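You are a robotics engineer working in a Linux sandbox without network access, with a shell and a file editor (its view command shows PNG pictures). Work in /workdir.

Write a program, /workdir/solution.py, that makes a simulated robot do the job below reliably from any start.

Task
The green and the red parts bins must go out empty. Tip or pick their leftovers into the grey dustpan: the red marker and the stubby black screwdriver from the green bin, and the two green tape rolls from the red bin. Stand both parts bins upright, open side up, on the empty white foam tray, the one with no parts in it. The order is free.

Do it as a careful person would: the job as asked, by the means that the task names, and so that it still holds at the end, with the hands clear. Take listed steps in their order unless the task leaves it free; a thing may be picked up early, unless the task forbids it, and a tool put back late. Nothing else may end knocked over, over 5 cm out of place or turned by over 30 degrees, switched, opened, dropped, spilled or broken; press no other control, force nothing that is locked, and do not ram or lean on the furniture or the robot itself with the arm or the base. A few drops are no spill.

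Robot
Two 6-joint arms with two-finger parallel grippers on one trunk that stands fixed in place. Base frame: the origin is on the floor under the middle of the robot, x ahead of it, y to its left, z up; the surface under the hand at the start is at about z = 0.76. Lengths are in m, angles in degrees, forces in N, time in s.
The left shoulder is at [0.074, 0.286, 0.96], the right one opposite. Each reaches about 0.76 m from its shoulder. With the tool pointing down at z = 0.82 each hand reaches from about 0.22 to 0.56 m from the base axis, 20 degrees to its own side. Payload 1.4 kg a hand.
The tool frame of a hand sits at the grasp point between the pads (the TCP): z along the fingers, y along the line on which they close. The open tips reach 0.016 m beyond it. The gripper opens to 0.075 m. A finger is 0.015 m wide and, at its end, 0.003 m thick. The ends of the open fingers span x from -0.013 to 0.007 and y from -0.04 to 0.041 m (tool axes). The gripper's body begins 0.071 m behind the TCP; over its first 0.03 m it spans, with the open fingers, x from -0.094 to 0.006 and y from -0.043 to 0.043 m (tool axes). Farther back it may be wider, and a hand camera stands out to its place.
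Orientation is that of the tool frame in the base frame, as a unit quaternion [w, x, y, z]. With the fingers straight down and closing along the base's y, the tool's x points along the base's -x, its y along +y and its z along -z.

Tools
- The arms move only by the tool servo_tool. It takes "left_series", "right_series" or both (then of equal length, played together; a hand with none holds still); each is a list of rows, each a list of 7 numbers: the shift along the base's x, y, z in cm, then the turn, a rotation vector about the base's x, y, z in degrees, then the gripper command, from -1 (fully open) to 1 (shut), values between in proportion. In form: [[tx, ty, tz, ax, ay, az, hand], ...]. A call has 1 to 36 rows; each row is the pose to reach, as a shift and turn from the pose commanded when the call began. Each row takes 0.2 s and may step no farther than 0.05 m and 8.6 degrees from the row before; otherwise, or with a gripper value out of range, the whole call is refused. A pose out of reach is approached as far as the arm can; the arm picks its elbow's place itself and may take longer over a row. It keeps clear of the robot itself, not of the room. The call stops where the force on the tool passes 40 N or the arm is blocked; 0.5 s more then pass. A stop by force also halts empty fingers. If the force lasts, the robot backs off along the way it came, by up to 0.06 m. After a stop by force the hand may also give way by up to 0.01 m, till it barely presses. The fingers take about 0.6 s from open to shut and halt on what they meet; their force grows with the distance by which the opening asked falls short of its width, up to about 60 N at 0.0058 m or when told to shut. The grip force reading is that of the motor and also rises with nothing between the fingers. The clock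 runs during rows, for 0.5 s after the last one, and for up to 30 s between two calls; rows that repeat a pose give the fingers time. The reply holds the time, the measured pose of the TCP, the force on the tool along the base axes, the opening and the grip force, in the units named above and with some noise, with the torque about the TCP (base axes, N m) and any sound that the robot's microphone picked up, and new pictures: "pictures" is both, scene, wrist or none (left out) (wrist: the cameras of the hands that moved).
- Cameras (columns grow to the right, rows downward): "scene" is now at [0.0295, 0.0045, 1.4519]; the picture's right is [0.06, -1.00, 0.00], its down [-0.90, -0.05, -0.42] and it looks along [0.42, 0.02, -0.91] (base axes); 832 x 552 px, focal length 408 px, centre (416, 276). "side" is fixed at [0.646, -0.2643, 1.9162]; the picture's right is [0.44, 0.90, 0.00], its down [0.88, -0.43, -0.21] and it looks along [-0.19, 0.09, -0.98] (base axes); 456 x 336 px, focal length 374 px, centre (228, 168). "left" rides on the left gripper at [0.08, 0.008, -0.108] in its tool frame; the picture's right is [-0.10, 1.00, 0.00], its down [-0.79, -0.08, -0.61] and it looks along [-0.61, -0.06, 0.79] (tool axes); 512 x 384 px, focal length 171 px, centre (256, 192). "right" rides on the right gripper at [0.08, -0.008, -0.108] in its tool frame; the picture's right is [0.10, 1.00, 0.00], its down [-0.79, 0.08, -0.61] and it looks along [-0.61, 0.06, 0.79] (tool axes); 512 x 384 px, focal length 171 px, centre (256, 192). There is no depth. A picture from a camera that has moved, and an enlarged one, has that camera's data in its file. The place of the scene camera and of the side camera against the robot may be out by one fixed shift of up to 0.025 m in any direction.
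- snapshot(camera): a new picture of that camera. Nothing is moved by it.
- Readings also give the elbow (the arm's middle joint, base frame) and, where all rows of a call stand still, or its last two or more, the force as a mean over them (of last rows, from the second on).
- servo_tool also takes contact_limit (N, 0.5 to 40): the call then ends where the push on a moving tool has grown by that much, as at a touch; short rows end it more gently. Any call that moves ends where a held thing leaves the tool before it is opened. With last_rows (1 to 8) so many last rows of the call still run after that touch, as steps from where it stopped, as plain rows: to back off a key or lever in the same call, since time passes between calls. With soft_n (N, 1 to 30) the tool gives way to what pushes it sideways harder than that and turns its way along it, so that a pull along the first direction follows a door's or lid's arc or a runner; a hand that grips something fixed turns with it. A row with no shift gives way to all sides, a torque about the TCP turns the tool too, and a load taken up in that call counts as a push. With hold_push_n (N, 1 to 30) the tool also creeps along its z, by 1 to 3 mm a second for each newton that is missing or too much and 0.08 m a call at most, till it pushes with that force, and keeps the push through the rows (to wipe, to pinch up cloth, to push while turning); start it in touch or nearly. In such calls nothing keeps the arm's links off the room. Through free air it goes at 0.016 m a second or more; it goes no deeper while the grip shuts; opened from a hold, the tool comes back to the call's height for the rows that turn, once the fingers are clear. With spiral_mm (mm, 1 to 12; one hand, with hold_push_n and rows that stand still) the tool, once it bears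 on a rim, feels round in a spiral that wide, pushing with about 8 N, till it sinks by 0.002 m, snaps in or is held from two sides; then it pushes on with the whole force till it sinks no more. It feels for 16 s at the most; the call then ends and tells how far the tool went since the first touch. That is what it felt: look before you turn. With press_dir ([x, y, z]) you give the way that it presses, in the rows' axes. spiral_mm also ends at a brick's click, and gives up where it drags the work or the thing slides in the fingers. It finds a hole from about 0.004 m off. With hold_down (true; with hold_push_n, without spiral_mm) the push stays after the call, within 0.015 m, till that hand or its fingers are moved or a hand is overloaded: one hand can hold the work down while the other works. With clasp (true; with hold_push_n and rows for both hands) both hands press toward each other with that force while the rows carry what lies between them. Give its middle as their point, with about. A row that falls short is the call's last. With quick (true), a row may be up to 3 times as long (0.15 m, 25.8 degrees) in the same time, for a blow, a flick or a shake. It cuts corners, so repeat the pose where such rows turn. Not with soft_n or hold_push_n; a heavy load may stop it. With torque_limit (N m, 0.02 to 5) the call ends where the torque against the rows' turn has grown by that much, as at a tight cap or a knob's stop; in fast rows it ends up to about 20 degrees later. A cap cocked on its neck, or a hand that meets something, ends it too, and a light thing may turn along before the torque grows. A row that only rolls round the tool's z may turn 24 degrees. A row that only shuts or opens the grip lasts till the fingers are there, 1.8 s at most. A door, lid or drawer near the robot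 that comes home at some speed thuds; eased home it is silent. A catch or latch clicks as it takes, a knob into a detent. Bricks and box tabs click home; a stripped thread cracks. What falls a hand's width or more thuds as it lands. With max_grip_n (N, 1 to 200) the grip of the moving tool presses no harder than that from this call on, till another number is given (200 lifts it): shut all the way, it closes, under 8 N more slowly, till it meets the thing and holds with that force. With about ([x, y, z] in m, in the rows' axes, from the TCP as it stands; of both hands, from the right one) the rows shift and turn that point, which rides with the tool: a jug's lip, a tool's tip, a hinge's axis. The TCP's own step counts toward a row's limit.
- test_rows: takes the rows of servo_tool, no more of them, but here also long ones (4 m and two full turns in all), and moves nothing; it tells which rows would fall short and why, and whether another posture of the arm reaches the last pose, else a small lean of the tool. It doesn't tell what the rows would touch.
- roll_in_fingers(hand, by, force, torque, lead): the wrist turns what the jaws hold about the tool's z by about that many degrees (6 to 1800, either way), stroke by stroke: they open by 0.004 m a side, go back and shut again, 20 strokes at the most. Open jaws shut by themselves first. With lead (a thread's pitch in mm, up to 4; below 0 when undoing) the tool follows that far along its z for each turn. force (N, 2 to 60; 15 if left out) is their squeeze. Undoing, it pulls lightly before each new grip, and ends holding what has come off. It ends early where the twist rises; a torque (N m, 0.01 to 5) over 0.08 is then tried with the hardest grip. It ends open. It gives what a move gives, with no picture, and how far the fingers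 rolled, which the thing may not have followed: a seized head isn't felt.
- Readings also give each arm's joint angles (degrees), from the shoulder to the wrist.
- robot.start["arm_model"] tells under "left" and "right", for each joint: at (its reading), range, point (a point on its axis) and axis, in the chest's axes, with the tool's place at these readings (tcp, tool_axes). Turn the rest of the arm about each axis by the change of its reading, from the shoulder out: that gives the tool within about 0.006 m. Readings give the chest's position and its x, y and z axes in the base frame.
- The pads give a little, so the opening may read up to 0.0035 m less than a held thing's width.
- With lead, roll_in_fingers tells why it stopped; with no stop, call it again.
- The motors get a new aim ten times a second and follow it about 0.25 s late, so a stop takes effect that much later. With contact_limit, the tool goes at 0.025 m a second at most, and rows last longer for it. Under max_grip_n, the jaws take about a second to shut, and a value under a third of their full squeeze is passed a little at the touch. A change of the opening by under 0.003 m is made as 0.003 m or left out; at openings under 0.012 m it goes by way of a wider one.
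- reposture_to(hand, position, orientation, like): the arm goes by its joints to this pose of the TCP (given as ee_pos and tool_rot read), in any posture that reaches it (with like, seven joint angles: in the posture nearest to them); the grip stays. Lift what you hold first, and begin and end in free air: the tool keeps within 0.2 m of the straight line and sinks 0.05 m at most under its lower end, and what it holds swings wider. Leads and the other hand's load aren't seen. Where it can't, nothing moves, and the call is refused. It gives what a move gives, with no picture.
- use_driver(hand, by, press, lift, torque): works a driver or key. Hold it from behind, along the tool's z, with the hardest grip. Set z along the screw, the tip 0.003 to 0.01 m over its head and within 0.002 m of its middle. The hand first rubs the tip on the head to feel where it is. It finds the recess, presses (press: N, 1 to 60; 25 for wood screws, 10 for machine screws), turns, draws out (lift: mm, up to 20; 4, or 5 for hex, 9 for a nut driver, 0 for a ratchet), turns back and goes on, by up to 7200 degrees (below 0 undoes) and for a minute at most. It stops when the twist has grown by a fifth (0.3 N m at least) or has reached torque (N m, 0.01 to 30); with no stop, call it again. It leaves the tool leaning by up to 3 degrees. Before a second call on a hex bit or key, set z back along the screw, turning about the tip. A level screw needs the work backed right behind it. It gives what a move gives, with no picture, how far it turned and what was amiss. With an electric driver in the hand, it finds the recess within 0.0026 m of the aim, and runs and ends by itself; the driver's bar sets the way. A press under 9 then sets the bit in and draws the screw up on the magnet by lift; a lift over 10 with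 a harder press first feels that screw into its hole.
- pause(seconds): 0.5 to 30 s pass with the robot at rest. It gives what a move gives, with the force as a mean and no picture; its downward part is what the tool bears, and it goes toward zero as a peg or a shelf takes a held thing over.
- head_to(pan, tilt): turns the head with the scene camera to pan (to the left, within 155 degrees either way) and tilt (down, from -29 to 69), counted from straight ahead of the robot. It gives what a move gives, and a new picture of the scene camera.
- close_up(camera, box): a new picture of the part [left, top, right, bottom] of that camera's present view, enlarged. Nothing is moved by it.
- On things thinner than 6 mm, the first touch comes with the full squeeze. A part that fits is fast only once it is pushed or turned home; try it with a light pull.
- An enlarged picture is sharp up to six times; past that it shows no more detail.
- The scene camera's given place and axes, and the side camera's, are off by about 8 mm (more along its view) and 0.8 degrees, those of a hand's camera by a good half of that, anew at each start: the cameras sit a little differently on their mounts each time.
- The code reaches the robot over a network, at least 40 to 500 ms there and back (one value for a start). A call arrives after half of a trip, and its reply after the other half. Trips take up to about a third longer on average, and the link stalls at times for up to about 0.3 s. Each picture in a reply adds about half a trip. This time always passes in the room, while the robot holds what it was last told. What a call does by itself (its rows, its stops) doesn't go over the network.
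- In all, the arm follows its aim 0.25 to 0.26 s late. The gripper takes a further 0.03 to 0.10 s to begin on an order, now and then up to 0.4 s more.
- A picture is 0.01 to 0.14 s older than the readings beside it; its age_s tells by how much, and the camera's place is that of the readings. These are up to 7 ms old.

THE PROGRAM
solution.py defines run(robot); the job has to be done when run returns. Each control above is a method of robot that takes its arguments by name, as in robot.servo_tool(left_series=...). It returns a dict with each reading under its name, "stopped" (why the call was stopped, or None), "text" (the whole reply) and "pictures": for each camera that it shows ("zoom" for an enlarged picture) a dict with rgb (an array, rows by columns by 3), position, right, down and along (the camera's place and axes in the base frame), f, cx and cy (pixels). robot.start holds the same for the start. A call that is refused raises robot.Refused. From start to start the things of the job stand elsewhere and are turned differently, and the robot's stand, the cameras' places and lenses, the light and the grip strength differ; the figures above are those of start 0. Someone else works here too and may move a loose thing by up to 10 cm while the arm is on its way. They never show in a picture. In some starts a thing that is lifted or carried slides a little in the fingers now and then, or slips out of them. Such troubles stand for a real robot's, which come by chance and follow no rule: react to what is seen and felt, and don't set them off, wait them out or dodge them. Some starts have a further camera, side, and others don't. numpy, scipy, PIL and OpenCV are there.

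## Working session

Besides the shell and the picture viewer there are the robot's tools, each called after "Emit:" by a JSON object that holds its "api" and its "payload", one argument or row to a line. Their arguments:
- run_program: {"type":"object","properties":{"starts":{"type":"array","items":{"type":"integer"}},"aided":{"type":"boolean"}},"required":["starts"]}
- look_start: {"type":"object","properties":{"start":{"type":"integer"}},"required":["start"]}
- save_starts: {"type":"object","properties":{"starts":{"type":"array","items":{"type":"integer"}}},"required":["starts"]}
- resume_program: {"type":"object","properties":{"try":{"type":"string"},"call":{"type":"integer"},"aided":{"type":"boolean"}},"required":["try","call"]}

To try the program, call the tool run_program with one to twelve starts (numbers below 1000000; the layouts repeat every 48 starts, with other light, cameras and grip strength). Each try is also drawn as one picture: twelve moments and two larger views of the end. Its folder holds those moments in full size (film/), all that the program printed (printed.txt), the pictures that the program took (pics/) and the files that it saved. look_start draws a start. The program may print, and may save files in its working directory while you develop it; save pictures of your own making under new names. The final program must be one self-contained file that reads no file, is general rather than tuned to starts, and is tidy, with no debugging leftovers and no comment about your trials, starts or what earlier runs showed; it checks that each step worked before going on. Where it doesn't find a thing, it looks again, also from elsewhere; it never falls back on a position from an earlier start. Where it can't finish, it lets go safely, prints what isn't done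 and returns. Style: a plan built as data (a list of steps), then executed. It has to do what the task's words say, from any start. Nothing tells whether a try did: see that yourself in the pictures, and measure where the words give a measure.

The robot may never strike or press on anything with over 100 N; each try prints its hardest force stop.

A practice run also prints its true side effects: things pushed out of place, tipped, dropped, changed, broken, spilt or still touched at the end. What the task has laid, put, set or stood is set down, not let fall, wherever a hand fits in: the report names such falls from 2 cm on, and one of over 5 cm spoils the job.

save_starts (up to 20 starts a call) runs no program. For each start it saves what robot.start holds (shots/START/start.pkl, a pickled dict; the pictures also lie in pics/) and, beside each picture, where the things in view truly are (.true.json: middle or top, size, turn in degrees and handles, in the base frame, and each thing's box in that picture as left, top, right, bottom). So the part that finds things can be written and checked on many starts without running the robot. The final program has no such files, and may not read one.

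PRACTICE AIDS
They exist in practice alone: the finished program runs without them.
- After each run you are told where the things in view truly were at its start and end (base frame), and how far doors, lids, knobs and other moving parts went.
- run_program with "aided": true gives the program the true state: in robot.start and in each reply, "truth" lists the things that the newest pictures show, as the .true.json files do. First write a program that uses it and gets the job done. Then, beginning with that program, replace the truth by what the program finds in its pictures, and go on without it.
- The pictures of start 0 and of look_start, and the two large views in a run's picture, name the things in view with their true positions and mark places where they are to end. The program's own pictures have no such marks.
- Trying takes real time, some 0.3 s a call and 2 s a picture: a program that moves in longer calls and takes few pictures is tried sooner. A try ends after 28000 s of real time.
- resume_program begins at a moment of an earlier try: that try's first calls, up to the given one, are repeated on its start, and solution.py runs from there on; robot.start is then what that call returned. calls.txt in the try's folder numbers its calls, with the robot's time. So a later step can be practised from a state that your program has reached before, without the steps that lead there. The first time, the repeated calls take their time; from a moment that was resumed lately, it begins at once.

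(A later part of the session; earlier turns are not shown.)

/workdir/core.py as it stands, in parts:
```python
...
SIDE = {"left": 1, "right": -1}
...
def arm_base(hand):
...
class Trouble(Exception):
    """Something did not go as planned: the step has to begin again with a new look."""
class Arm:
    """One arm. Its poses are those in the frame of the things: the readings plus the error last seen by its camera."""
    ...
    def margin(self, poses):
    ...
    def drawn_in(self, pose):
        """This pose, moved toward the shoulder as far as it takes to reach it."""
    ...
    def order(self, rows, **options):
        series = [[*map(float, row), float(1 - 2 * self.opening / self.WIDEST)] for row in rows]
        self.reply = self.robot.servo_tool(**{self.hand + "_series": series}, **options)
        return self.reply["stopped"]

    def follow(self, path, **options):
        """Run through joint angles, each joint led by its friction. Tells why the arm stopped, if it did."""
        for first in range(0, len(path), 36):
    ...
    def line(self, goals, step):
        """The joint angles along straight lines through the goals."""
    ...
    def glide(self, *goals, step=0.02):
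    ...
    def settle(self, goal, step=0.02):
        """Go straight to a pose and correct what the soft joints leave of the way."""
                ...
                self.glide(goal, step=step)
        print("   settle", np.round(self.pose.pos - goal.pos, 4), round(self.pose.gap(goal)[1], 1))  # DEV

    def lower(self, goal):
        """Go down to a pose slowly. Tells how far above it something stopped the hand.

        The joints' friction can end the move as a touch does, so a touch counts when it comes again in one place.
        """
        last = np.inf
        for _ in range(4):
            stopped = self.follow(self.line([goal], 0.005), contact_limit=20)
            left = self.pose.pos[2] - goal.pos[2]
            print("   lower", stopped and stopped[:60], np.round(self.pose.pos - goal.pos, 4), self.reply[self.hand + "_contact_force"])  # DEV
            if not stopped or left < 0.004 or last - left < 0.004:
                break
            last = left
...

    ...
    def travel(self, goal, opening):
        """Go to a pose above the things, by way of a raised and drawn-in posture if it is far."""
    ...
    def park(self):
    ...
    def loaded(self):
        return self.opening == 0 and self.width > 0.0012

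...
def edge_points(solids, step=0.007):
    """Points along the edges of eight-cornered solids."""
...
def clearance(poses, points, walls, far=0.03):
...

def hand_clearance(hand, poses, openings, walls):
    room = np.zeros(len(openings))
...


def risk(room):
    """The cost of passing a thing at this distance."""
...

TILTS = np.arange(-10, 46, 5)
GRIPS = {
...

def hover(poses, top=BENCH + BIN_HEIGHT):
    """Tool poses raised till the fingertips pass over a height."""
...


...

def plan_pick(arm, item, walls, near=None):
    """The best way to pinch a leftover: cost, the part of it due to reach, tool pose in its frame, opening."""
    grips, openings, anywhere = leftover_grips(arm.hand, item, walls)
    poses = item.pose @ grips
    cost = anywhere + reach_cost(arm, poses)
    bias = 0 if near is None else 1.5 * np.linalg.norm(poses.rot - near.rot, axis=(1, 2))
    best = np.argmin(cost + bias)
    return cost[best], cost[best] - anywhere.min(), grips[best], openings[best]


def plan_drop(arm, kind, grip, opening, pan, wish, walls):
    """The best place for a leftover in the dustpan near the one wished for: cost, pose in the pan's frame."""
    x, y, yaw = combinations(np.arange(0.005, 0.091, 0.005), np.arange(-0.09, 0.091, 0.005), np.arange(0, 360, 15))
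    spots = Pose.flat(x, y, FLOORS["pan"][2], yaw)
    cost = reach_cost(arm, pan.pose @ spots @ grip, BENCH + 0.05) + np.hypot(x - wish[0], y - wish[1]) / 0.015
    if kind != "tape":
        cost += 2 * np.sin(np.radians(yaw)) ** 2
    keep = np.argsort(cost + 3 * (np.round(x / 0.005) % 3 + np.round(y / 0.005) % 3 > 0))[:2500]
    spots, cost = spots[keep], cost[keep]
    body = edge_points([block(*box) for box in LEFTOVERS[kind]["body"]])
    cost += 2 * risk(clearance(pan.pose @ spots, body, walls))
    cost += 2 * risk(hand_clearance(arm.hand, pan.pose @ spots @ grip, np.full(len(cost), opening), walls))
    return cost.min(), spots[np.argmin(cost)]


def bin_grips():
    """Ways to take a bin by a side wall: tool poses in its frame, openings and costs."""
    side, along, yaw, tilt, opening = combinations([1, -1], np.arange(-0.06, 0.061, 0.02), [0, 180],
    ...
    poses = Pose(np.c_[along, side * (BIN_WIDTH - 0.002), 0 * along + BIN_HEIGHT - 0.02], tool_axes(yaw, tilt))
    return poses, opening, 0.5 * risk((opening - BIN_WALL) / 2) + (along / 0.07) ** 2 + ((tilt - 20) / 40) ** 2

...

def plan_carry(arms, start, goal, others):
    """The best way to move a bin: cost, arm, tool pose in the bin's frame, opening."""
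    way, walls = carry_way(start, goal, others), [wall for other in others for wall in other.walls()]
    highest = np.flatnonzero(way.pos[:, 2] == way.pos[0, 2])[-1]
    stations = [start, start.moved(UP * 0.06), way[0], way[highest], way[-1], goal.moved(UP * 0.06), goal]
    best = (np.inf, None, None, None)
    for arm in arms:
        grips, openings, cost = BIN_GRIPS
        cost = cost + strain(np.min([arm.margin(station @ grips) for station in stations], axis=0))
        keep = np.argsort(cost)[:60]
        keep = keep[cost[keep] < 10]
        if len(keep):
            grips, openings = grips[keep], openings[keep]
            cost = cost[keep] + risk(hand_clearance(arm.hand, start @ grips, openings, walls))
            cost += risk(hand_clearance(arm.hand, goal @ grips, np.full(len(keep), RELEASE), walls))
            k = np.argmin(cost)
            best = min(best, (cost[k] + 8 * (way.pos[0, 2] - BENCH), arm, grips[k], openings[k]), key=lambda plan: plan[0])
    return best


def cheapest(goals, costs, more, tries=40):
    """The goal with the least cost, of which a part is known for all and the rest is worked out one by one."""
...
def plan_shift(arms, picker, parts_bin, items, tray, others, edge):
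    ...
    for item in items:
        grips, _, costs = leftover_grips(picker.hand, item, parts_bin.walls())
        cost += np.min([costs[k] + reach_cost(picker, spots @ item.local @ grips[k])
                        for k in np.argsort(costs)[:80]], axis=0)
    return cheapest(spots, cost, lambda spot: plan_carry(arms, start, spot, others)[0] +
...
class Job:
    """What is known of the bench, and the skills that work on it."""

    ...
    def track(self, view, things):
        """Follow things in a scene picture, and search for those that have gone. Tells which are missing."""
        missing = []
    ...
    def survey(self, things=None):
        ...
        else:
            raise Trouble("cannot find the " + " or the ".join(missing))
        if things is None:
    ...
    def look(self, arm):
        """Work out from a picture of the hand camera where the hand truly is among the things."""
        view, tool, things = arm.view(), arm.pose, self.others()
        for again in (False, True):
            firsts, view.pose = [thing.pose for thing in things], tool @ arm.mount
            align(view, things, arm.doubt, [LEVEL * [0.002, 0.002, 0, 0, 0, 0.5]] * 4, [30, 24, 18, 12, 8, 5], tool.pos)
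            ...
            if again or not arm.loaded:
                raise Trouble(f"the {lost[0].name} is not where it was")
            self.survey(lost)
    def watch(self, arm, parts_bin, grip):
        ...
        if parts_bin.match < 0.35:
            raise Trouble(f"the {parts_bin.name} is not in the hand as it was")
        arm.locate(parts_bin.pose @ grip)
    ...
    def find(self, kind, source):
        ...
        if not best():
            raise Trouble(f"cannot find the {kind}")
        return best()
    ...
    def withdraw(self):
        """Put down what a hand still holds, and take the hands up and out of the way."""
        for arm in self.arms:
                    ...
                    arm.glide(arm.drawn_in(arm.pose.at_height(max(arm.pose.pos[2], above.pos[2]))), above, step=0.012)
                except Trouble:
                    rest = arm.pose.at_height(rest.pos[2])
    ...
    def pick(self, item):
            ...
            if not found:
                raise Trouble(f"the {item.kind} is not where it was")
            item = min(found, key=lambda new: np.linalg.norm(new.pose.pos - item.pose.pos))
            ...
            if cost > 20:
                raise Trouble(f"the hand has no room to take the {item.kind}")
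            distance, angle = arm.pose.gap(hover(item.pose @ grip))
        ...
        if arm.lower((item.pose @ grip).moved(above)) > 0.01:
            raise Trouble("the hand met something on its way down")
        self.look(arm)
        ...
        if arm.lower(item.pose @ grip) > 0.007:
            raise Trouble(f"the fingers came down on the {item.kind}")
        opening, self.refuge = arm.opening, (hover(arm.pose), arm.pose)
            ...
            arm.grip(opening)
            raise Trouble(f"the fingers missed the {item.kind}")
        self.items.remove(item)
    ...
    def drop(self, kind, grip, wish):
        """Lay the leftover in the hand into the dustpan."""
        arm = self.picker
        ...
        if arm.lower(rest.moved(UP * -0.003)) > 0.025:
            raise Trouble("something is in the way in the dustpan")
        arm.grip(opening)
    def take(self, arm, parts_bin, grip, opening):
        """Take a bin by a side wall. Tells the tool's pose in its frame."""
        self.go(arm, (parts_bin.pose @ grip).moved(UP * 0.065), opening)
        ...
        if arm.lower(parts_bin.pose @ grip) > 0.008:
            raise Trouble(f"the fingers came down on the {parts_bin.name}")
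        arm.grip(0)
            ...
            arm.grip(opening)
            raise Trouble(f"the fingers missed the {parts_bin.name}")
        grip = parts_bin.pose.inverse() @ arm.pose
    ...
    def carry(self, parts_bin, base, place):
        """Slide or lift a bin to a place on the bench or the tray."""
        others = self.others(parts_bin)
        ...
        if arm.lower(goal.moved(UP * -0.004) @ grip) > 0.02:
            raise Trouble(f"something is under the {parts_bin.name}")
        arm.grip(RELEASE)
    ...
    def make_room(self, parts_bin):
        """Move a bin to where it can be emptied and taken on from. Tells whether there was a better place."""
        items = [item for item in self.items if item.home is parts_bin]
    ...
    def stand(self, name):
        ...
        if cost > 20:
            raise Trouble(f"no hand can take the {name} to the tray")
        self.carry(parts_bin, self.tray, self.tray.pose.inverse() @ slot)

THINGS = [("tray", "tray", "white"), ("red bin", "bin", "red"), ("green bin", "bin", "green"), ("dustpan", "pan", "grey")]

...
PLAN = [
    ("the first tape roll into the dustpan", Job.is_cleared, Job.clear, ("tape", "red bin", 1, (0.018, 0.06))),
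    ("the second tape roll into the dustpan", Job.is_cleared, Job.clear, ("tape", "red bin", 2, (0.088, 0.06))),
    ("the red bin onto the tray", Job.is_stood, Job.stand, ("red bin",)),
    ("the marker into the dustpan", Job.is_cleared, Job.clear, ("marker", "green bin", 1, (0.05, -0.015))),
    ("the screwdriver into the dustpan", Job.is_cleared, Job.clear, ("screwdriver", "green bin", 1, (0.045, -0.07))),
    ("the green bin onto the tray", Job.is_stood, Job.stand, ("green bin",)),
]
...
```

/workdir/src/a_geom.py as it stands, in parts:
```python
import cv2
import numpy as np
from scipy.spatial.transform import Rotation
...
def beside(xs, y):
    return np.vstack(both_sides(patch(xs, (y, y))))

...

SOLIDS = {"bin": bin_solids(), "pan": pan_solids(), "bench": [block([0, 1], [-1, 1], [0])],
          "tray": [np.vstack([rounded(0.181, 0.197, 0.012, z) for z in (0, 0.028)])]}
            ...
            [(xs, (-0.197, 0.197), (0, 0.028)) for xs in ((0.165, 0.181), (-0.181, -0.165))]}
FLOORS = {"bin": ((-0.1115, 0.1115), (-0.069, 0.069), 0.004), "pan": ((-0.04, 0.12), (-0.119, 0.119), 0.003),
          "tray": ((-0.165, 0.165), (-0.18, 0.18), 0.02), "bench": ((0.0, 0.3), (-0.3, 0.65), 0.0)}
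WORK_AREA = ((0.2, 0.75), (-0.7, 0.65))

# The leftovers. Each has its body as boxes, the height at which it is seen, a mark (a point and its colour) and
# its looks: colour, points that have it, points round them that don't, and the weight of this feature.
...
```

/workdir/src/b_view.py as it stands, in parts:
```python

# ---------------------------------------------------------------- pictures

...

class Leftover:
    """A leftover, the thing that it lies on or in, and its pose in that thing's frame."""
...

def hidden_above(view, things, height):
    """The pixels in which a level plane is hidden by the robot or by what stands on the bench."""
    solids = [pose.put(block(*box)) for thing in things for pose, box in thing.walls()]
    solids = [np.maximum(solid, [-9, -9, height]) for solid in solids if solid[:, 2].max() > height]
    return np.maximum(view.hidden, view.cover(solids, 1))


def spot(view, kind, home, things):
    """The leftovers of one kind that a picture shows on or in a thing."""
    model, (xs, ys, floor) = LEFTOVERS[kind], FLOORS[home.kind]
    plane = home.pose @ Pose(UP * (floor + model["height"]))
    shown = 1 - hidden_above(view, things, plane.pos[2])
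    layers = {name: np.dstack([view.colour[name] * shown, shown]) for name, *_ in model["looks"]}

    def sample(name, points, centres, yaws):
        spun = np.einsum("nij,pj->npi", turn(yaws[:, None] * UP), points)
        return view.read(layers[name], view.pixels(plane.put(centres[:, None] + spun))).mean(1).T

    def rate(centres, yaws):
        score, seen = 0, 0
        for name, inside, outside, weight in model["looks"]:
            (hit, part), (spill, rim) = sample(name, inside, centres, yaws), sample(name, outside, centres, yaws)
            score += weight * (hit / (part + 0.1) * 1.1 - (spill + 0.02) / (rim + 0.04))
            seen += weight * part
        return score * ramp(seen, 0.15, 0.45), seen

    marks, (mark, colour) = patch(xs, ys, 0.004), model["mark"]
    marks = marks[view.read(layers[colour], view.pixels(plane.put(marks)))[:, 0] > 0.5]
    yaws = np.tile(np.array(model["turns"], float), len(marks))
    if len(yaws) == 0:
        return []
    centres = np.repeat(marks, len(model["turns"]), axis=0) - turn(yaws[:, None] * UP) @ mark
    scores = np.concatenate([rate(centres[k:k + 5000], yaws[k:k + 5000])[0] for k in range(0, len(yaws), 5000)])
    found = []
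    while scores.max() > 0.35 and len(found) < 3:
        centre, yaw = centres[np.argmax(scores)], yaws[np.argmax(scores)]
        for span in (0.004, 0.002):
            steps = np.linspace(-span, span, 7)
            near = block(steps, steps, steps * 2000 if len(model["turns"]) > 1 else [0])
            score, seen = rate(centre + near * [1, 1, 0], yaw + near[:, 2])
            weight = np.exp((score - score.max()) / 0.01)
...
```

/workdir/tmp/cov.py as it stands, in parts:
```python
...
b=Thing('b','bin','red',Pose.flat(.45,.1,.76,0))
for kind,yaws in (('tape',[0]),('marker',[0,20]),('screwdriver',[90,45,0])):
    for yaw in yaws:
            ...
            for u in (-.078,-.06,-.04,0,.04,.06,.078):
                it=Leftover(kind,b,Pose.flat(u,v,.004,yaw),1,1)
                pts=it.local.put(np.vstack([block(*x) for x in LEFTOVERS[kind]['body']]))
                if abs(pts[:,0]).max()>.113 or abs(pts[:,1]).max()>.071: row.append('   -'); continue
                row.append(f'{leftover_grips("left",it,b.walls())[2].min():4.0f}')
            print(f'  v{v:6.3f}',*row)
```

```bash
cd /workdir; python3 - <<'E'
import re
def sub(f,a,b):
    s=open(f).read(); assert s.count(a)==1,(f,a,s.count(a)); open(f,'w').write(s.replace(a,b))
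f='src/a_geom.py'
sub(f,'''import cv2
''','''from collections import namedtuple

import cv2
''')
sub(f,'''"bench": [block([0, 1], [-1, 1], [0])],''','''"bench": [block([0, 0.35], [-0.25, 0.55], [0])],''')
sub(f,'''"pan": ((-0.04, 0.12), (-0.119, 0.119), 0.003),
          "tray": ((-0.165, 0.165), (-0.18, 0.18), 0.02), "bench": ((0.0, 0.3), (-0.3, 0.65), 0.0)}''',
'''"pan": ((-0.04, 0.17), (-0.119, 0.119), 0.003),
          "tray": ((-0.165, 0.165), (-0.18, 0.18), 0.02), "bench": ((0.0, 0.35), (-0.25, 0.55), 0.0)}
PAN_LIP = 0.127''')
s=open(f).read(); i=s.index('# The leftovers. Each')
s=s[:i]+'''# The leftovers. Each has its number, its body as boxes, the height of its middle and that at which it is seen, a mark
# (a point and its colour) and its looks: colour, points that have it, groups of points that don't, and a weight.
LEFTOVERS = {
    "tape": dict(
        count=2, middle=0.009, height=0.019, mark=((0.025, 0, 0), "green"), turns=[0],
        body=[((-0.031, 0.031), (-0.016, 0.016), (0, 0.019)), ((-0.016, 0.016), (-0.031, 0.031), (0, 0.019)),
              ((-0.024, 0.024), (-0.024, 0.024), (0, 0.019))],
        looks=[("green", rings(0.0225, 0.026), [rings(0.011, 0.0155)], 0.65),
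               ("green", rings(0.025, 0.028), [rings(0.04, 0.045)], 0.35)]),
    "marker": dict(
        count=1, middle=0.009, height=0.009, mark=((0.047, 0, 0), "red"), turns=range(0, 360, 8),
        body=[((-0.0675, 0.0675), (-0.009, 0.009), (0, 0.018))],
        looks=[("red", np.vstack([patch((0.031, 0.064), (-0.006, 0.006)), patch((-0.064, -0.061), (-0.004, 0.004))]),
                [*beside((0.031, 0.064), 0.015), patch((0.073, 0.079), (-0.006, 0.006)),
                 patch((0.006, 0.018), (-0.006, 0.006))], 0.5),
               ("white", patch((-0.05, 0.02), (-0.005, 0.005)), [patch((0.031, 0.049), (-0.006, 0.006))], 0.25),
               ("white", patch((-0.05, 0.02), (-0.006, 0.006)), [np.vstack(beside((-0.05, 0.02), 0.014))], 0.25)]),
    "screwdriver": dict(
        count=1, middle=0.0165, height=0.0165, mark=((-0.024, 0, 0), "black"), turns=range(0, 360, 8),
        body=[((-0.0475, 0.002), (-0.018, 0.018), (0, 0.034)), ((0, 0.0475), (-0.003, 0.003), (0, 0.02))],
        looks=[("black", patch((-0.044, -0.004), (-0.012, 0.012)),
                [*beside((-0.044, -0.002), 0.024), patch((-0.057, -0.057), (-0.015, 0.015)),
                 np.vstack(beside((0.01, 0.013), 0.01) + beside((0.01, 0.013), 0.015))], 0.8),
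               ("black", patch((0.034, 0.046), (-0.001, 0.001), 0.002), [np.vstack(beside((0.034, 0.046), 0.008))], 0.1),
               ("grey", patch((0.008, 0.046), (-0.001, 0.001), 0.002), [np.vstack(beside((0.012, 0.046), 0.008))], 0.1)])}
'''
s=s.replace('''    return np.vstack(both_sides(patch(xs, (y, y))))''','''    return both_sides(patch(xs, (y, y)))''')
open(f,'w').write(s)

f='src/b_view.py'
s=open(f).read(); i=s.index('class Leftover:')
s=s[:i]+'''def hidden_above(view, things, height):
    """The pixels in which a level plane is hidden by the robot or by what stands on the bench."""
    solids = [pose.put(block(*box)) for thing in things for pose, box in thing.walls()]
    solids = [np.maximum(solid, [-9, -9, height]) for solid in solids if solid[:, 2].max() > height]
    return np.maximum(view.hidden, view.cover(solids, 1))


class Leftover:
    """A leftover, the thing that it lies on or in, its pose in that thing's frame, and how clearly it was seen."""

    def __init__(self, kind, home, local, score):
        self.kind, self.home, self.local, self.score = kind, home, local, score

    @property
    def pose(self):
        return self.home.pose @ self.local

    @property
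    def in_pan(self):
        return self.home.kind == "pan" and self.local.pos[0] < PAN_LIP

    def walls(self):
        return [(self.pose, box) for box in LEFTOVERS[self.kind]["body"]]

    def distance(self, other):
        return np.linalg.norm(self.pose.pos - other.pose.pos)

    def is_shown(self, view, things):
        """Whether most of it would have to show in this picture."""
        model = LEFTOVERS[self.kind]
        points = self.pose.put(model["looks"][0][1] + UP * model["height"])
        return view.read(hidden_above(view, things, points[0, 2]), view.pixels(points), 1.0).mean() < 0.2


def spot(view, kind, home, things):
    """The leftovers of one kind that a picture shows on or in a thing."""
    model, (xs, ys, floor) = LEFTOVERS[kind], FLOORS[home.kind]
    plane = home.pose @ Pose(UP * (floor + model["height"]))
    shown = 1 - hidden_above(view, things, plane.pos[2])
    layers = {name: np.dstack([view.colour[name] * shown, shown]) for name, *_ in model["looks"]}

    def placed(points, centres, yaws):
        return centres[:, None] + np.einsum("nij,pj->npi", turn(yaws[:, None] * UP), points)

    def sample(name, *placing):
        return view.read(layers[name], view.pixels(plane.put(placed(*placing)))).mean(1).T

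    def rate(centres, yaws):
        score, seen = 0, 0
        for name, inside, outsides, weight in model["looks"]:
            hit, part = sample(name, inside, centres, yaws)
            spills = [(spill + 0.02) / (rim + 0.08) for spill, rim in (sample(name, side, centres, yaws) for side in outsides)]
            score += weight * (1.1 * hit / (part + 0.1) - (np.mean(spills, axis=0) + np.max(spills, axis=0)) / 2)
            seen += weight * part
        return score * ramp(seen, 0.15, 0.45)

    marks, (mark, colour) = patch(xs, ys, 0.004), model["mark"]
    marks = marks[view.read(layers[colour], view.pixels(plane.put(marks)))[:, 0] > 0.5]
    if colour == home.colour or len(marks) == 0:
        return []
    yaws = np.tile(np.array(model["turns"], float), len(marks))
    marks = np.repeat(marks, len(model["turns"]), axis=0)
    centres = marks - turn(yaws[:, None] * UP) @ mark
    body = placed(np.vstack([block(*box) for box in model["body"]]), centres, yaws)
    ahead = 9 if home.kind == "pan" else xs[1]
    fits = np.all((body > [xs[0] - 0.008, ys[0] - 0.008, -9]) & (body < [ahead + 0.008, ys[1] + 0.008, 9]), axis=(1, 2))
    scores = np.zeros(len(yaws))
    for part in np.array_split(np.flatnonzero(fits), fits.sum() // 5000 + 1) if fits.any() else []:
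        scores[part] = rate(centres[part], yaws[part])
    found = []
    while scores.max() > 0.3 and len(found) <= model["count"]:
        centre, yaw = centres[np.argmax(scores)], yaws[np.argmax(scores)]
        for span in (0.004, 0.002):
            steps = np.linspace(-span, span, 7)
            near = block(steps, steps, steps * 2000 if len(model["turns"]) > 1 else [0])
            score = rate(centre + near * [1, 1, 0], yaw + near[:, 2])
            weight = np.exp((score - score.max()) / 0.01)
            shift = weight @ near / weight.sum()
            centre, yaw = centre + shift * [1, 1, 0], yaw + shift[2]
        scores[np.linalg.norm(centres - centre, axis=1) < 0.05] = 0
        scores[np.linalg.norm(marks - centre - turn(yaw * UP) @ mark, axis=1) < 0.03] = 0
        found.append(Leftover(kind, home, Pose.flat(*centre[:2], floor, yaw), score.max()))
    return [item for item in found if item.score > 0.45]
'''
open(f,'w').write(s)

f='src/c_kin.py'
sub(f,'''        self.reply = self.robot.servo_tool(**{self.hand + "_series": series}, **options)
        return''','''        try:
            self.reply = self.robot.servo_tool(**{self.hand + "_series": series}, **options)
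        except self.robot.Refused as refusal:
            raise Trouble(f"a move was refused: {refusal}")
        return''')
sub(f,'''    def lower(self, goal):
        """Go down to a pose slowly. Tells how far above it something stopped the hand.

        The joints' friction can end the move as a touch does, so a touch counts when it comes again in one place.
        """
        last = np.inf
        for _ in range(4):
            stopped = self.follow(self.line([goal], 0.005), contact_limit=20)
            left = self.pose.pos[2] - goal.pos[2]
            print("   lower", stopped and stopped[:60], np.round(self.pose.pos - goal.pos, 4), self.reply[self.hand + "_contact_force"])  # DEV
            if not stopped or left < 0.004 or last - left < 0.004:
''','''    def lower(self, goal, press=0.0):
        """Go down slowly to a pose, aiming a little beyond it to set a thing down. Tells how far above it the hand ends.

        The joints' friction can end the move as a touch does, so a touch counts when it comes again in one place.
        """
        last = np.inf
        for _ in range(4):
            stopped = self.follow(self.line([goal.moved(-press * UP)], 0.005), contact_limit=20)
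            left = self.pose.pos[2] - goal.pos[2]
            DEV.say("   lower", stopped and stopped[:60], np.round(self.pose.pos - goal.pos, 4), self.reply[self.hand + "_contact_force"])  # DEV
            if left < 0.004 or last - left < 0.004:
''')
sub(f,'''            stopped = self.follow(self.line([goal.moved''','''            stopped = self.follow(self.line([goal.moved''')
sub(f,'''        return self.opening == 0 and self.width > 0.0012''','''        return self.opening == 0 and self.width > 0.0012 and self.reply[self.hand + "_grasp_force"] > 5''')
sub(f,'''print("   settle"''','''DEV.say("   settle"''')

f='src/d_plan.py'
s=open(f).read(); i=s.index('TILTS = np'); j=s.index('def hover(')
s=s[:i]+'''class Grips:
    """Ways to take a thing: the tool's poses in its frame, the openings before and after the grip, and the costs."""

    def __init__(self, pose, opening, width, cost):
        self.pose, self.opening, self.width, self.cost = pose, opening, width, cost

    def __getitem__(self, index):
        return Grips(self.pose[index], self.opening[index], self.width[index], self.cost[index])


# Ways to pinch each leftover: where along it and how far aside, the shifts, turns, leans and openings to choose from,
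# its width there, the height of the fingertips over the floor, and a cost. The second way takes a roll by its wall.
PINCHES = {
    "tape": [([0], [0], [-0.004, 0, 0.004], range(0, 360, 10), [0], [0.075], [0.062], [0.002], [0]),
             ([0], [-0.021, 0.021], [0], range(0, 360, 10), [0], [0.036], [0.016], [0.007], [3])],
    "marker": [([0], [0], np.arange(-0.03, 0.031, 0.015), both_ways(range(-20, 21, 10)), [-10, 0, 10], [0.032, 0.046],
                [0.018], [0.002], [0])],
    "screwdriver": [([-0.023], [0], [-0.01, 0, 0.01], both_ways(range(-30, 31, 10)), range(-20, 21, 10), [0.05, 0.06],
                     [0.034], [0.002], [0])]}


def leftover_grips(hand, item, walls):
    """The ways to pinch a leftover between these walls."""
    along, aside, shift, yaw, lean, opening, width, gap, cost, tilt = np.hstack(
        [combinations(*way, range(-10, 46, 5)) for way in PINCHES[item.kind]])
    rot, height = tool_axes(yaw, tilt, lean), LEFTOVERS[item.kind]["middle"]
    spin = yaw * (item.kind == "tape")
    pos = (turn(spin[:, None] * UP) @ np.c_[along + shift, aside, 0 * aside + height][..., None])[..., 0]
    pos -= rot @ [-0.003 - 0.2 * (height - 0.009), 0, 0.007 - (height - 0.009)]
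    tips = np.min([(rot @ [x, 0, 0.016])[:, 2] for x in (-0.007, 0.007)], axis=0) - abs(rot[:, 2, 1]) * opening / 2
    poses = Pose(pos - rot[:, :, 2] * ((pos[:, 2] + tips - gap) / rot[:, 2, 2])[:, None], rot)
    skew = abs(wrap(yaw - spin, 180))
    fit = (opening - width / np.cos(np.radians(skew)) - 0.022 * np.tan(np.radians(skew))) / 2
    cost += 0.5 * risk(fit) + (skew / 40) ** 2 + (lean / 30) ** 2 + ((tilt - 15) / 60) ** 2 + 0.2 * (shift / shift.max()) ** 2
    grips = Grips(poses, opening, width, cost)[cost < 10]
    grips.cost += risk(hand_clearance(hand, item.pose @ grips.pose, grips.opening, walls))
    return grips


'''+s[j:]
i=s.index('def plan_pick('); j=s.index('def bin_grips(')
s=s[:i]+'''def plan_pick(arm, item, walls, near=None):
    """The best way to pinch a leftover, and how much of its cost is due to the arm's reach."""
    grips = leftover_grips(arm.hand, item, walls)
    poses, anywhere = item.pose @ grips.pose, grips.cost.min()
    grips.cost += reach_cost(arm, poses)
    best = grips[np.argmin(grips.cost + (0 if near is None else 1.5 * np.linalg.norm(poses.rot - near.rot, axis=(1, 2))))]
    return best, best.cost - anywhere


def plan_drop(arm, kind, grip, pan, wish, laid):
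    """The best place for a leftover in the dustpan near the one wished for, as a pose in the pan's frame."""
    x, y, yaw = combinations(np.arange(0.005, 0.091, 0.005), np.arange(-0.09, 0.091, 0.005), np.arange(0, 360, 15))
    spots = Pose.flat(x, y, FLOORS["pan"][2], yaw)
    cost = reach_cost(arm, pan.pose @ spots @ grip.pose, BENCH + 0.05) + np.hypot(x - wish[0], y - wish[1]) / 0.015
    if kind != "tape":
        cost += 2 * np.sin(np.radians(yaw)) ** 2
    keep = np.argsort(cost + 3 * (np.round(x / 0.005) % 3 + np.round(y / 0.005) % 3 > 0))[:2500]
    spots, cost = spots[keep], cost[keep]
    body, openings = edge_points([block(*box) for box in LEFTOVERS[kind]["body"]]), np.full(len(cost), grip.opening)
    for walls, weight in zip(laid, (2, 0.6)):
        cost += weight * risk(clearance(pan.pose @ spots, body, walls))
        cost += weight * risk(hand_clearance(arm.hand, pan.pose @ spots @ grip.pose, openings, walls))
    DEV.say("   drop", kind, round(cost.min(), 1), spots[np.argmin(cost)].pos, spots[np.argmin(cost)].yaw)  # DEV
    return spots[np.argmin(cost)]


'''+s[j:]
s=s.replace("def plan_drop(arm, kind, grip, pan, wish, laid):","def plan_drop(arm, kind, grip, pan, wish, things, items):").replace('''    for walls, weight in zip(laid, (2, 0.6)):
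''','''    for walls, weight in ((walls_of(things), 2), (walls_of(items), 0.6)):
''')
s=s.replace('''def hand_clearance(''','''def walls_of(things):
    return [wall for thing in things for wall in thing.walls()]


def hand_clearance(''')
s=s.replace('''    """Ways to take a bin by a side wall: tool poses in its frame, openings and costs."""''','''    """The ways to take a bin by a side wall."""''')
s=s.replace('''    return poses, opening, 0.5 * risk((opening - BIN_WALL) / 2) + (along / 0.07) ** 2 + ((tilt - 20) / 40) ** 2''',
'''    cost = 0.5 * risk((opening - BIN_WALL) / 2) + (along / 0.07) ** 2 + ((tilt - 20) / 40) ** 2
    return Grips(poses, opening, np.full(len(cost), BIN_WALL), cost)''')
i=s.index('def plan_carry('); j=s.index('def cheapest(')
s=s[:i]+'''def plan_carry(arms, start, goal, others):
    """The best way to move a bin: cost, arm, grip."""
    way, walls = carry_way(start, goal, others), walls_of(others)
    highest = np.flatnonzero(way.pos[:, 2] == way.pos[0, 2])[-1]
    stations = [start, start.moved(UP * 0.06), way[0], way[highest], way[-1], goal.moved(UP * 0.06), goal]
    best = (np.inf, None, None)
    for arm in arms:
        cost = BIN_GRIPS.cost + strain(np.min([arm.margin(station @ BIN_GRIPS.pose) for station in stations], axis=0))
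        keep = np.argsort(cost)[:60]
        keep = keep[cost[keep] < 10]
        if len(keep):
            grips = BIN_GRIPS[keep]
            cost = cost[keep] + risk(hand_clearance(arm.hand, start @ grips.pose, grips.opening, walls))
            cost += risk(hand_clearance(arm.hand, goal @ grips.pose, np.full(len(keep), RELEASE), walls))
            plan = (cost.min() + 8 * (way.pos[0, 2] - BENCH), arm, grips[np.argmin(cost)])
            best = min(best, plan, key=lambda plan: plan[0])
    return best


'''+s[j:]
s=s.replace('''        grips, _, costs = leftover_grips(picker.hand, item, parts_bin.walls())
        cost += np.min([costs[k] + reach_cost(picker, spots @ item.local @ grips[k])
                        for k in np.argsort(costs)[:80]], axis=0)''','''        grips = leftover_grips(picker.hand, item, parts_bin.walls())
        costs = np.min([grips.cost[k] + reach_cost(picker, spots @ item.local @ grips.pose[k])
                        for k in np.argsort(grips.cost)[:80]], axis=0)
        cost += costs - grips.cost.min()''')
open(f,'w').write(s)
E
cat > src/e_job.py <<'E'


# ---------------------------------------------------------------- the job

class Job:
    """What is known of the bench, and the skills that work on it."""

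    HEAD = [(0, 58), (12, 62), (-12, 52)]

    def __init__(self, robot):
        self.robot, self.arms = robot, [Arm(robot, hand) for hand in SIDE]
        self.things = {name: Thing(name, kind, colour) for name, kind, colour in THINGS}
        self.pan, self.tray, self.bench = self.things["dustpan"], self.things["tray"], Thing("bench", "bench", "bench")
        self.bins = [thing for thing in self.things.values() if thing.kind == "bin"]
        self.items, self.refuge = [], None
        self.head, self.overview, self.scene_fix, self.gains = None, None, None, None

    def others(self, thing=None):
        return [other for other in self.things.values() if other is not thing and other.pose is not None]

    def walls(self, but=None):
        return walls_of([thing for thing in self.others() + self.items if thing is not but])

    @property
    def picker(self):
        """The arm on the side of the dustpan."""
        return min(self.arms, key=lambda arm: np.linalg.norm(arm_base(arm.hand) - self.pan.pose.pos))

    def level_under(self, thing, point):
        on_tray = thing.kind == "bin" and self.tray.pose is not None and self.tray.holds(point)
        return BENCH + FLOORS["tray"][2] * on_tray

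    # ---- seeing

    def scene_view(self, picture):
        if self.gains is None:
            self.gains = white_balance(picture["rgb"])
        view = View(picture, self.gains)
        view.pose = view.pose @ (self.scene_fix or Pose())
        view.hidden = view.cover([solid for arm in self.arms for solid in arm.solids()], int(0.02 * view.f))
        return view

    def close_up(self, things):
        """An enlarged picture of some things from the scene camera."""
        pixels = self.overview.pixels(np.vstack([solid for thing in things for solid in thing.solids()]))
        low, high = np.maximum(pixels.min(0) - 25, 0), np.minimum(pixels.max(0) + 25, self.overview.shape[::-1])
        reply = self.robot.close_up(camera="scene", box=[*map(int, low), *map(int, high)])
        return self.scene_view(reply["pictures"]["zoom"])

    def track(self, view, things):
        """Follow things in a scene picture, and search for those that have gone. Tells which are missing."""
        missing = []
        for thing in things:
            if thing.pose is not None:
                trial = Thing(thing.name, thing.kind, thing.colour, thing.pose)
                align(view, [trial], np.zeros(6), [LEVEL * [0.02, 0.02, 0, 0, 0, 8]], [8, 5, 3, 3])
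                if outline_match(view, trial, self.others(thing)) > 0.6:
                    thing.pose = trial.pose
                    continue
            score, pose = search(view, thing, self.others(thing), lambda point: self.level_under(thing, point))
            DEV.say("   search", thing.name, round(score, 2))  # DEV
            if score > 0.4:
                thing.pose = pose.at_height(self.level_under(thing, pose.pos))
            else:
                missing.append(thing.name)
        return missing

    def locate(self, things):
        """Find things with the scene camera, turning the head if they don't show."""
        for head in self.HEAD:
            turned, self.head = head != self.head, head
            reply = self.robot.head_to(pan=head[0], tilt=head[1]) if turned else self.robot.snapshot(camera="scene")
            self.overview = self.scene_view(reply["pictures"]["scene"])
            missing = self.track(self.overview, things)
            if not missing:
                return
        raise Trouble("cannot find the " + " or the ".join(missing))

    def survey(self):
        """Find all the things, and the leftovers that the scene camera sees."""
        self.locate(self.things.values())
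        view, given = self.overview, self.overview.pose
        play = [0.015] * 3 + [0.8] * 3 if self.scene_fix is None else np.zeros(6)
        align(view, self.others(), play, [LEVEL * [0.05, 0.05, 0, 0, 0, 10]] * 4, [8, 5, 3, 3, 3])
        if self.scene_fix is None:
            self.scene_fix, self.bench.pose = given.inverse() @ view.pose, Pose([bench_edge(view), 0, BENCH])
        DEV.seen("survey", self, view)  # DEV
        homes = [self.pan] + [thing for thing in self.bins if not self.tray.holds(thing.pose.pos)]
        self.note(self.close_up(homes), homes)

    def note(self, view, homes):
        """Bring the leftovers known up to date with a picture of these things. Tells those that it shows."""
        things = self.others()
        found = [item for home in homes for kind in LEFTOVERS for item in spot(view, kind, home, things)
                 if home is not self.bench or not any(thing.holds(item.pose.pos) for thing in things)]
        unseen = [old for old in self.items if old.home not in homes or old.score == 0 or not old.is_shown(view, things)]
        self.items = []
        for item in sorted(found + unseen, key=lambda item: -item.score * (1 if item in found else 0.5)):
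            alike = [other for other in self.items if other.kind == item.kind]
            if len(alike) < LEFTOVERS[item.kind]["count"] and all(item.distance(other) > 0.045 for other in alike):
                self.items.append(item)
        DEV.noted(self, view, homes, found)  # DEV
        return [item for item in found if item in self.items]

    def look(self, arm, close=False):
        """Work out from a picture of the hand camera where the hand truly is among the things.

        From close by the walls glare, so there a poor fit is left unused instead of being taken for a change.
        """
        view, tool, things = arm.view(), arm.pose, self.others()
        for again in (False, True):
            firsts = [thing.pose for thing in things]
            align(view, things, arm.doubt, [LEVEL * [0.002, 0.002, 0, 0, 0, 0.5]] * 4, [30, 24, 18, 12, 8, 5], tool.pos)
            align(view, things, arm.doubt / 3, [LEVEL * [0.003, 0.003, 0, 0, 0, 1]] * 4, [8, 5, 3, 3, 3], tool.pos)
            DEV.seen("look", self, view, arm, tool, view.pose @ arm.mount.inverse())  # DEV
            lost = [thing for thing in things if thing.seen > 40 and thing.match < (0.6 if close else 0.35)]
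            if not lost:
                arm.locate(view.pose @ arm.mount.inverse())
                return view
            view.pose = tool @ arm.mount
            for thing, pose in zip(things, firsts):
                thing.pose = pose
            if close:
                return view
            if again or not arm.loaded:
                raise Trouble(f"the {lost[0].name} is not where it was")
            self.locate(lost)

    def watch(self, arm, parts_bin, grip, lifted):
        """Work out from an enlarged scene picture where the bin in the hand truly is. Tells the tool's pose in its frame."""
        parts_bin.pose, things = arm.pose @ grip.inverse(), self.others()
        view, play = self.close_up([parts_bin, self.tray]), np.array([0.015, 0.015, 0.006, 4, 4, 4]) * (1 if lifted else LEVEL)
        plays = [play if thing is parts_bin else LEVEL * [0.004, 0.004, 0, 0, 0, 1] for thing in things]
        align(view, things, np.zeros(6), plays, [36, 28, 20, 14, 8, 5, 3, 3])
        DEV.seen("watch", self, view, arm, arm.pose, parts_bin.pose @ grip)  # DEV
        if parts_bin.match < 0.35:
            raise Trouble(f"the {parts_bin.name} is not in the hand as it was")
        lost = [thing for thing in self.others(parts_bin) if thing.seen > 60 and thing.match < 0.35]
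        if lost:
            self.locate(lost)
        return parts_bin.pose.inverse() @ arm.pose

    def peer_into(self, home, is_found):
        """Look with a hand camera at the parts of a floor that the scene camera cannot see."""
        xs, ys, _ = FLOORS[home.kind]
        points = home.pose.put(patch(np.add(xs, [0.025, -0.025]), np.add(ys, [0.025, -0.025]), 0.02) + UP * 0.02)
        if home is self.bench:
            points = points[[not any(thing.holds(point, -0.02) for thing in self.others()) for point in points]]
        hidden = ~in_sight(self.overview.pose.pos[None], points, self.walls())[0]
        weights = np.where(hidden, 1.0, 0.001 if home is self.bench else 0.2)
        for _ in range(2):
            views = [(*plan_view(arm, points, weights, self.walls()), arm) for arm in self.arms]
            worth, pose, shown, arm = max(views, key=lambda view: view[0] * (1.3 if view[3] is self.picker else 1))
            if worth < 1 or is_found():
                return
            self.go(arm, pose, arm.WIDEST)
            self.note(self.look(arm), [home])
            weights = weights * ~shown + 1e-3

    def find(self, kind, source, count):
        """A leftover that is not yet in the dustpan; none if enough of its kind turn out to lie there."""
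        def loose():
            return [item for item in self.items if item.kind == kind and not item.in_pan]

        def is_found():
            return loose() or self.is_cleared(kind, source, count)

        laid = [item for item in self.items if item.kind == kind and item.score == 0]
        homes = [self.pan, self.things[source]] if laid else [self.things[source], self.pan]
        for home in homes + [self.bench] + [thing for thing in self.bins if thing not in homes]:
            if not is_found() and home is self.bench:
                self.withdraw()
                self.note(self.close_up([home]), [home])
            if not is_found():
                self.peer_into(home, is_found)
        if not is_found() and not laid:
            raise Trouble(f"cannot find the {kind}")
        return max(loose(), key=lambda item: item.score + (item.home.name == source), default=None)

    # ---- moving

    def go(self, arm, pose, opening):
        for other in self.arms:
            if other is not arm:
                other.park()
        arm.travel(pose, opening)

    def withdraw(self):
        """Put down what a hand still holds, and take the hands up and out of the way."""
        for arm in self.arms:
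            if arm.loaded:
                above, rest = self.refuge
                try:
                    arm.glide(arm.drawn_in(arm.pose.at_height(max(arm.pose.pos[2], above.pos[2]))), above, step=0.012)
                except Trouble:
                    rest = arm.pose.at_height(rest.pos[2])
                arm.lower(rest)
            if arm.opening == 0:
                arm.grip(arm.width + 0.014)
            near = [thing for thing in self.others() if np.linalg.norm(thing.pose.pos - arm.pose.pos) < 0.3]
            top = max([thing.pose.pos[2] + thing.box[2, 1] for thing in near], default=BENCH + BIN_HEIGHT)
            way = arm.pose.toward(hover(arm.pose, top), np.linspace(0, 1, 12))
            way = way[arm.margin(way) > 0.05]
            if len(way.pos) and way.pos[-1, 2] > arm.pose.pos[2] + 0.01:
                arm.glide(way[-1], step=0.015)
            arm.park()

    def hover_over(self, arm, item):
        """Bring the open hand over a leftover. Tells the leftover as seen from there, and how to take it."""
        grip, _ = plan_pick(arm, item, self.walls(item))
        self.go(arm, arm.drawn_in(hover(item.pose @ grip.pose)), grip.opening)
        for _ in range(4):
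            found = [new for new in self.note(self.look(arm), [item.home]) if new.kind == item.kind and not new.in_pan]
            if not found:
                self.items = [other for other in self.items if other is not item]
                raise Trouble(f"the {item.kind} is not where it was")
            item = min(found, key=item.distance)
            grip, _ = plan_pick(arm, item, self.walls(item), arm.pose)
            DEV.say("   pick", item.kind, round(grip.cost, 1), grip.opening)  # DEV
            if grip.cost > 20:
                raise Trouble(f"the hand has no room to take the {item.kind}")
            distance, angle = arm.pose.gap(hover(item.pose @ grip.pose))
            arm.opening = grip.opening
            arm.settle(hover(item.pose @ grip.pose))
            if distance < 0.012 and angle < 6:
                break
        return item, grip

    def pick(self, arm, item):
        """Take a leftover and lift it clear. Tells how the hand holds it."""
        item, grip = self.hover_over(arm, item)
        above = UP * (LEFTOVERS[item.kind]["body"][0][2][1] + 0.01)
        if arm.lower((item.pose @ grip.pose).moved(above)) > 0.01:
            raise Trouble("the hand met something on its way down")
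        view, across = self.look(arm, close=True), arm.pose.rot[:, 1] * [1, 1, 0]
        seen = [new for new in spot(view, item.kind, item.home, self.others()) if item.distance(new) < 0.02]
        DEV.say("   close", [(round(new.score, 2), np.round(1000 * arm.pose.rot.T @ (new.pose.pos - item.pose.pos), 1)) for new in seen], item.is_shown(view, self.others()))  # DEV
        if not seen and item.is_shown(view, self.others()):
            raise Trouble(f"the {item.kind} is not where it was")
        place = item.pose.moved(across * ((seen[0].pose.pos - item.pose.pos) @ across) if seen else 0)
        arm.settle((place @ grip.pose).moved(above), 0.005)
        if arm.lower(place @ grip.pose) > 0.007:
            raise Trouble(f"the fingers came down on the {item.kind}")
        self.refuge = (hover(arm.pose), arm.pose)
        arm.grip(0, 25)
        DEV.say("   width", arm.width)  # DEV
        if abs(arm.width - grip.width) > 0.006:
            arm.grip(grip.opening)
            raise Trouble(f"the fingers missed the {item.kind}")
        self.items.remove(item)
        held = place.inverse() @ arm.pose
        held = held.moved(held.rot[:, 1] * ((grip.pose.pos - held.pos) @ held.rot[:, 1]))
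        arm.glide(arm.drawn_in(hover(arm.pose)), step=0.012)
        return Grips(held, min(grip.width + 0.014, arm.WIDEST), grip.width, 0)

    def lay(self, arm, kind, grip, wish):
        """Lay the leftover in the hand into the dustpan."""
        place = plan_drop(arm, kind, grip, self.pan, wish, self.others(), self.items)
        arm.glide(arm.drawn_in(hover(self.pan.pose @ place @ grip.pose)))
        for height in (0.07, 0.055):
            planned = self.pan.pose
            self.look(arm)
            if self.pan.pose.gap(planned)[0] > 0.015:
                place = plan_drop(arm, kind, grip, self.pan, wish, self.others(), self.items)
            rest = self.pan.pose @ place @ grip.pose
            self.refuge = (rest.moved(UP * 0.07), rest)
            (arm.glide if height > 0.06 else arm.settle)(rest.moved(UP * height))
        if arm.lower(rest, press=0.003) > 0.03:
            raise Trouble("something is in the way in the dustpan")
        if not arm.loaded:
            raise Trouble(f"the {kind} has left the hand")
        arm.grip(grip.opening)
        self.items.append(Leftover(kind, self.pan, place, 0))

    def take(self, arm, parts_bin, grip):
        """Take a bin by a side wall. Tells the tool's pose in its frame."""
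        self.go(arm, (parts_bin.pose @ grip.pose).moved(UP * 0.065), grip.opening)
        for attempt in range(3):
            self.look(arm)
            above = (parts_bin.pose @ grip.pose).moved(UP * 0.048)
            distance = arm.pose.gap(above)[0]
            arm.settle(above)
            if attempt and distance < 0.006:
                break
        if arm.lower(parts_bin.pose @ grip.pose) > 0.008:
            raise Trouble(f"the fingers came down on the {parts_bin.name}")
        self.refuge = (arm.pose, arm.pose)
        arm.grip(0)
        DEV.say("   width", arm.width)  # DEV
        if not arm.loaded or arm.width > grip.width + 0.004:
            arm.grip(grip.opening)
            raise Trouble(f"the fingers missed the {parts_bin.name}")
        held = parts_bin.pose.inverse() @ arm.pose
        held.pos[1] = grip.pose.pos[1]
        return held

    def carry(self, parts_bin, base, place):
        """Slide or lift a bin to a place on the bench or the tray."""
        others = self.others(parts_bin)
        cost, arm, grip = plan_carry(self.arms, parts_bin.pose, base.pose @ place, others)
        DEV.say("   carry", parts_bin.name, round(cost, 1), arm.hand, grip.pose.pos, grip.opening, place.pos, place.yaw)  # DEV
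        held = self.take(arm, parts_bin, grip)
        way = carry_way(parts_bin.pose, base.pose @ place, others)
        lifted = way.pos[0, 2] > BENCH + 0.01
        self.refuge = (way[0] @ held, arm.pose)
        if lifted:
            arm.glide(way[0] @ held, step=0.012)
            held = self.watch(arm, parts_bin, held, lifted)
        short = np.linalg.norm((way.pos - way.pos[-1])[:, :2], axis=1) > 0.025
        if short.any():
            arm.glide(*[way[k] @ held for k in np.flatnonzero(short)], step=0.03)
            held = self.watch(arm, parts_bin, held, lifted)
        for _ in range(3):
            above = (base.pose @ place).at_height(way.pos[-1, 2])
            arm.settle(above @ held, 0.008)
            held = self.watch(arm, parts_bin, held, lifted)
            distance, angle = parts_bin.pose.gap(above)
            if distance < 0.007 and angle < 2.5:
                break
        goal = base.pose @ place
        self.refuge = (above @ held, goal @ held)
        if above.pos[2] > goal.pos[2] + 0.02:
            arm.settle(goal.moved(UP * 0.016) @ held, 0.005)
        if arm.lower(goal @ held, press=0.006) > 0.016:
            raise Trouble(f"something is under the {parts_bin.name}")
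        arm.grip(RELEASE)
        parts_bin.pose = goal

    def make_room(self, parts_bin):
        """Move a bin to where it can be emptied and taken on from. Tells whether there was a better place."""
        items, others = [item for item in self.items if item.home is parts_bin], self.others(parts_bin)
        _, goal = plan_shift(self.arms, self.picker, parts_bin, items, self.tray, others, self.bench.pose.pos[0])
        if goal is None or np.all(np.less(goal.gap(parts_bin.pose), [0.015, 7])):
            return False
        self.carry(parts_bin, self.bench, self.bench.pose.inverse() @ goal)
        return True

    # ---- the steps

    def is_cleared(self, kind, source, count, wish=None):
        """Whether so many leftovers of a kind have been seen in the dustpan."""
        return sum(item.kind == kind and item.in_pan and item.score > 0 for item in self.items) >= count

    def clear(self, kind, source, count, wish):
        """Bring one leftover into the dustpan, or first its bin within easy reach."""
        item = self.find(kind, source, count)
        if item is None:
            return
        grip, stretch = plan_pick(self.picker, item, self.walls(item))
        if stretch > 0.7 and item.home.kind == "bin" and self.make_room(item.home):
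            return
        self.lay(self.picker, kind, self.pick(self.picker, item), wish)

    def is_stood(self, name):
        """Whether a bin stands on the tray and leaves room there for the other."""
        parts_bin = self.things[name]
        stood = [thing for thing in self.bins if all(self.tray.holds(p, -0.003) for p in thing.pose.put(FOOTPRINT * 0.97))]
        return parts_bin in stood and (stood == self.bins or tray_slots(parts_bin.pose, self.tray, stood, 0)[1].min() < 10)

    def stand(self, name):
        """Stand a bin on the tray, or first move it to where a hand can take it there."""
        parts_bin = self.things[name]
        cost, slot = plan_stand(self.arms, parts_bin.pose, self.tray, self.others(parts_bin), SIDE[self.picker.hand])
        if cost > 4 and self.make_room(parts_bin):
            return
        if cost > 20:
            raise Trouble(f"no hand can take the {name} to the tray")
        self.carry(parts_bin, self.tray, self.tray.pose.inverse() @ slot)


# ---------------------------------------------------------------- the plan

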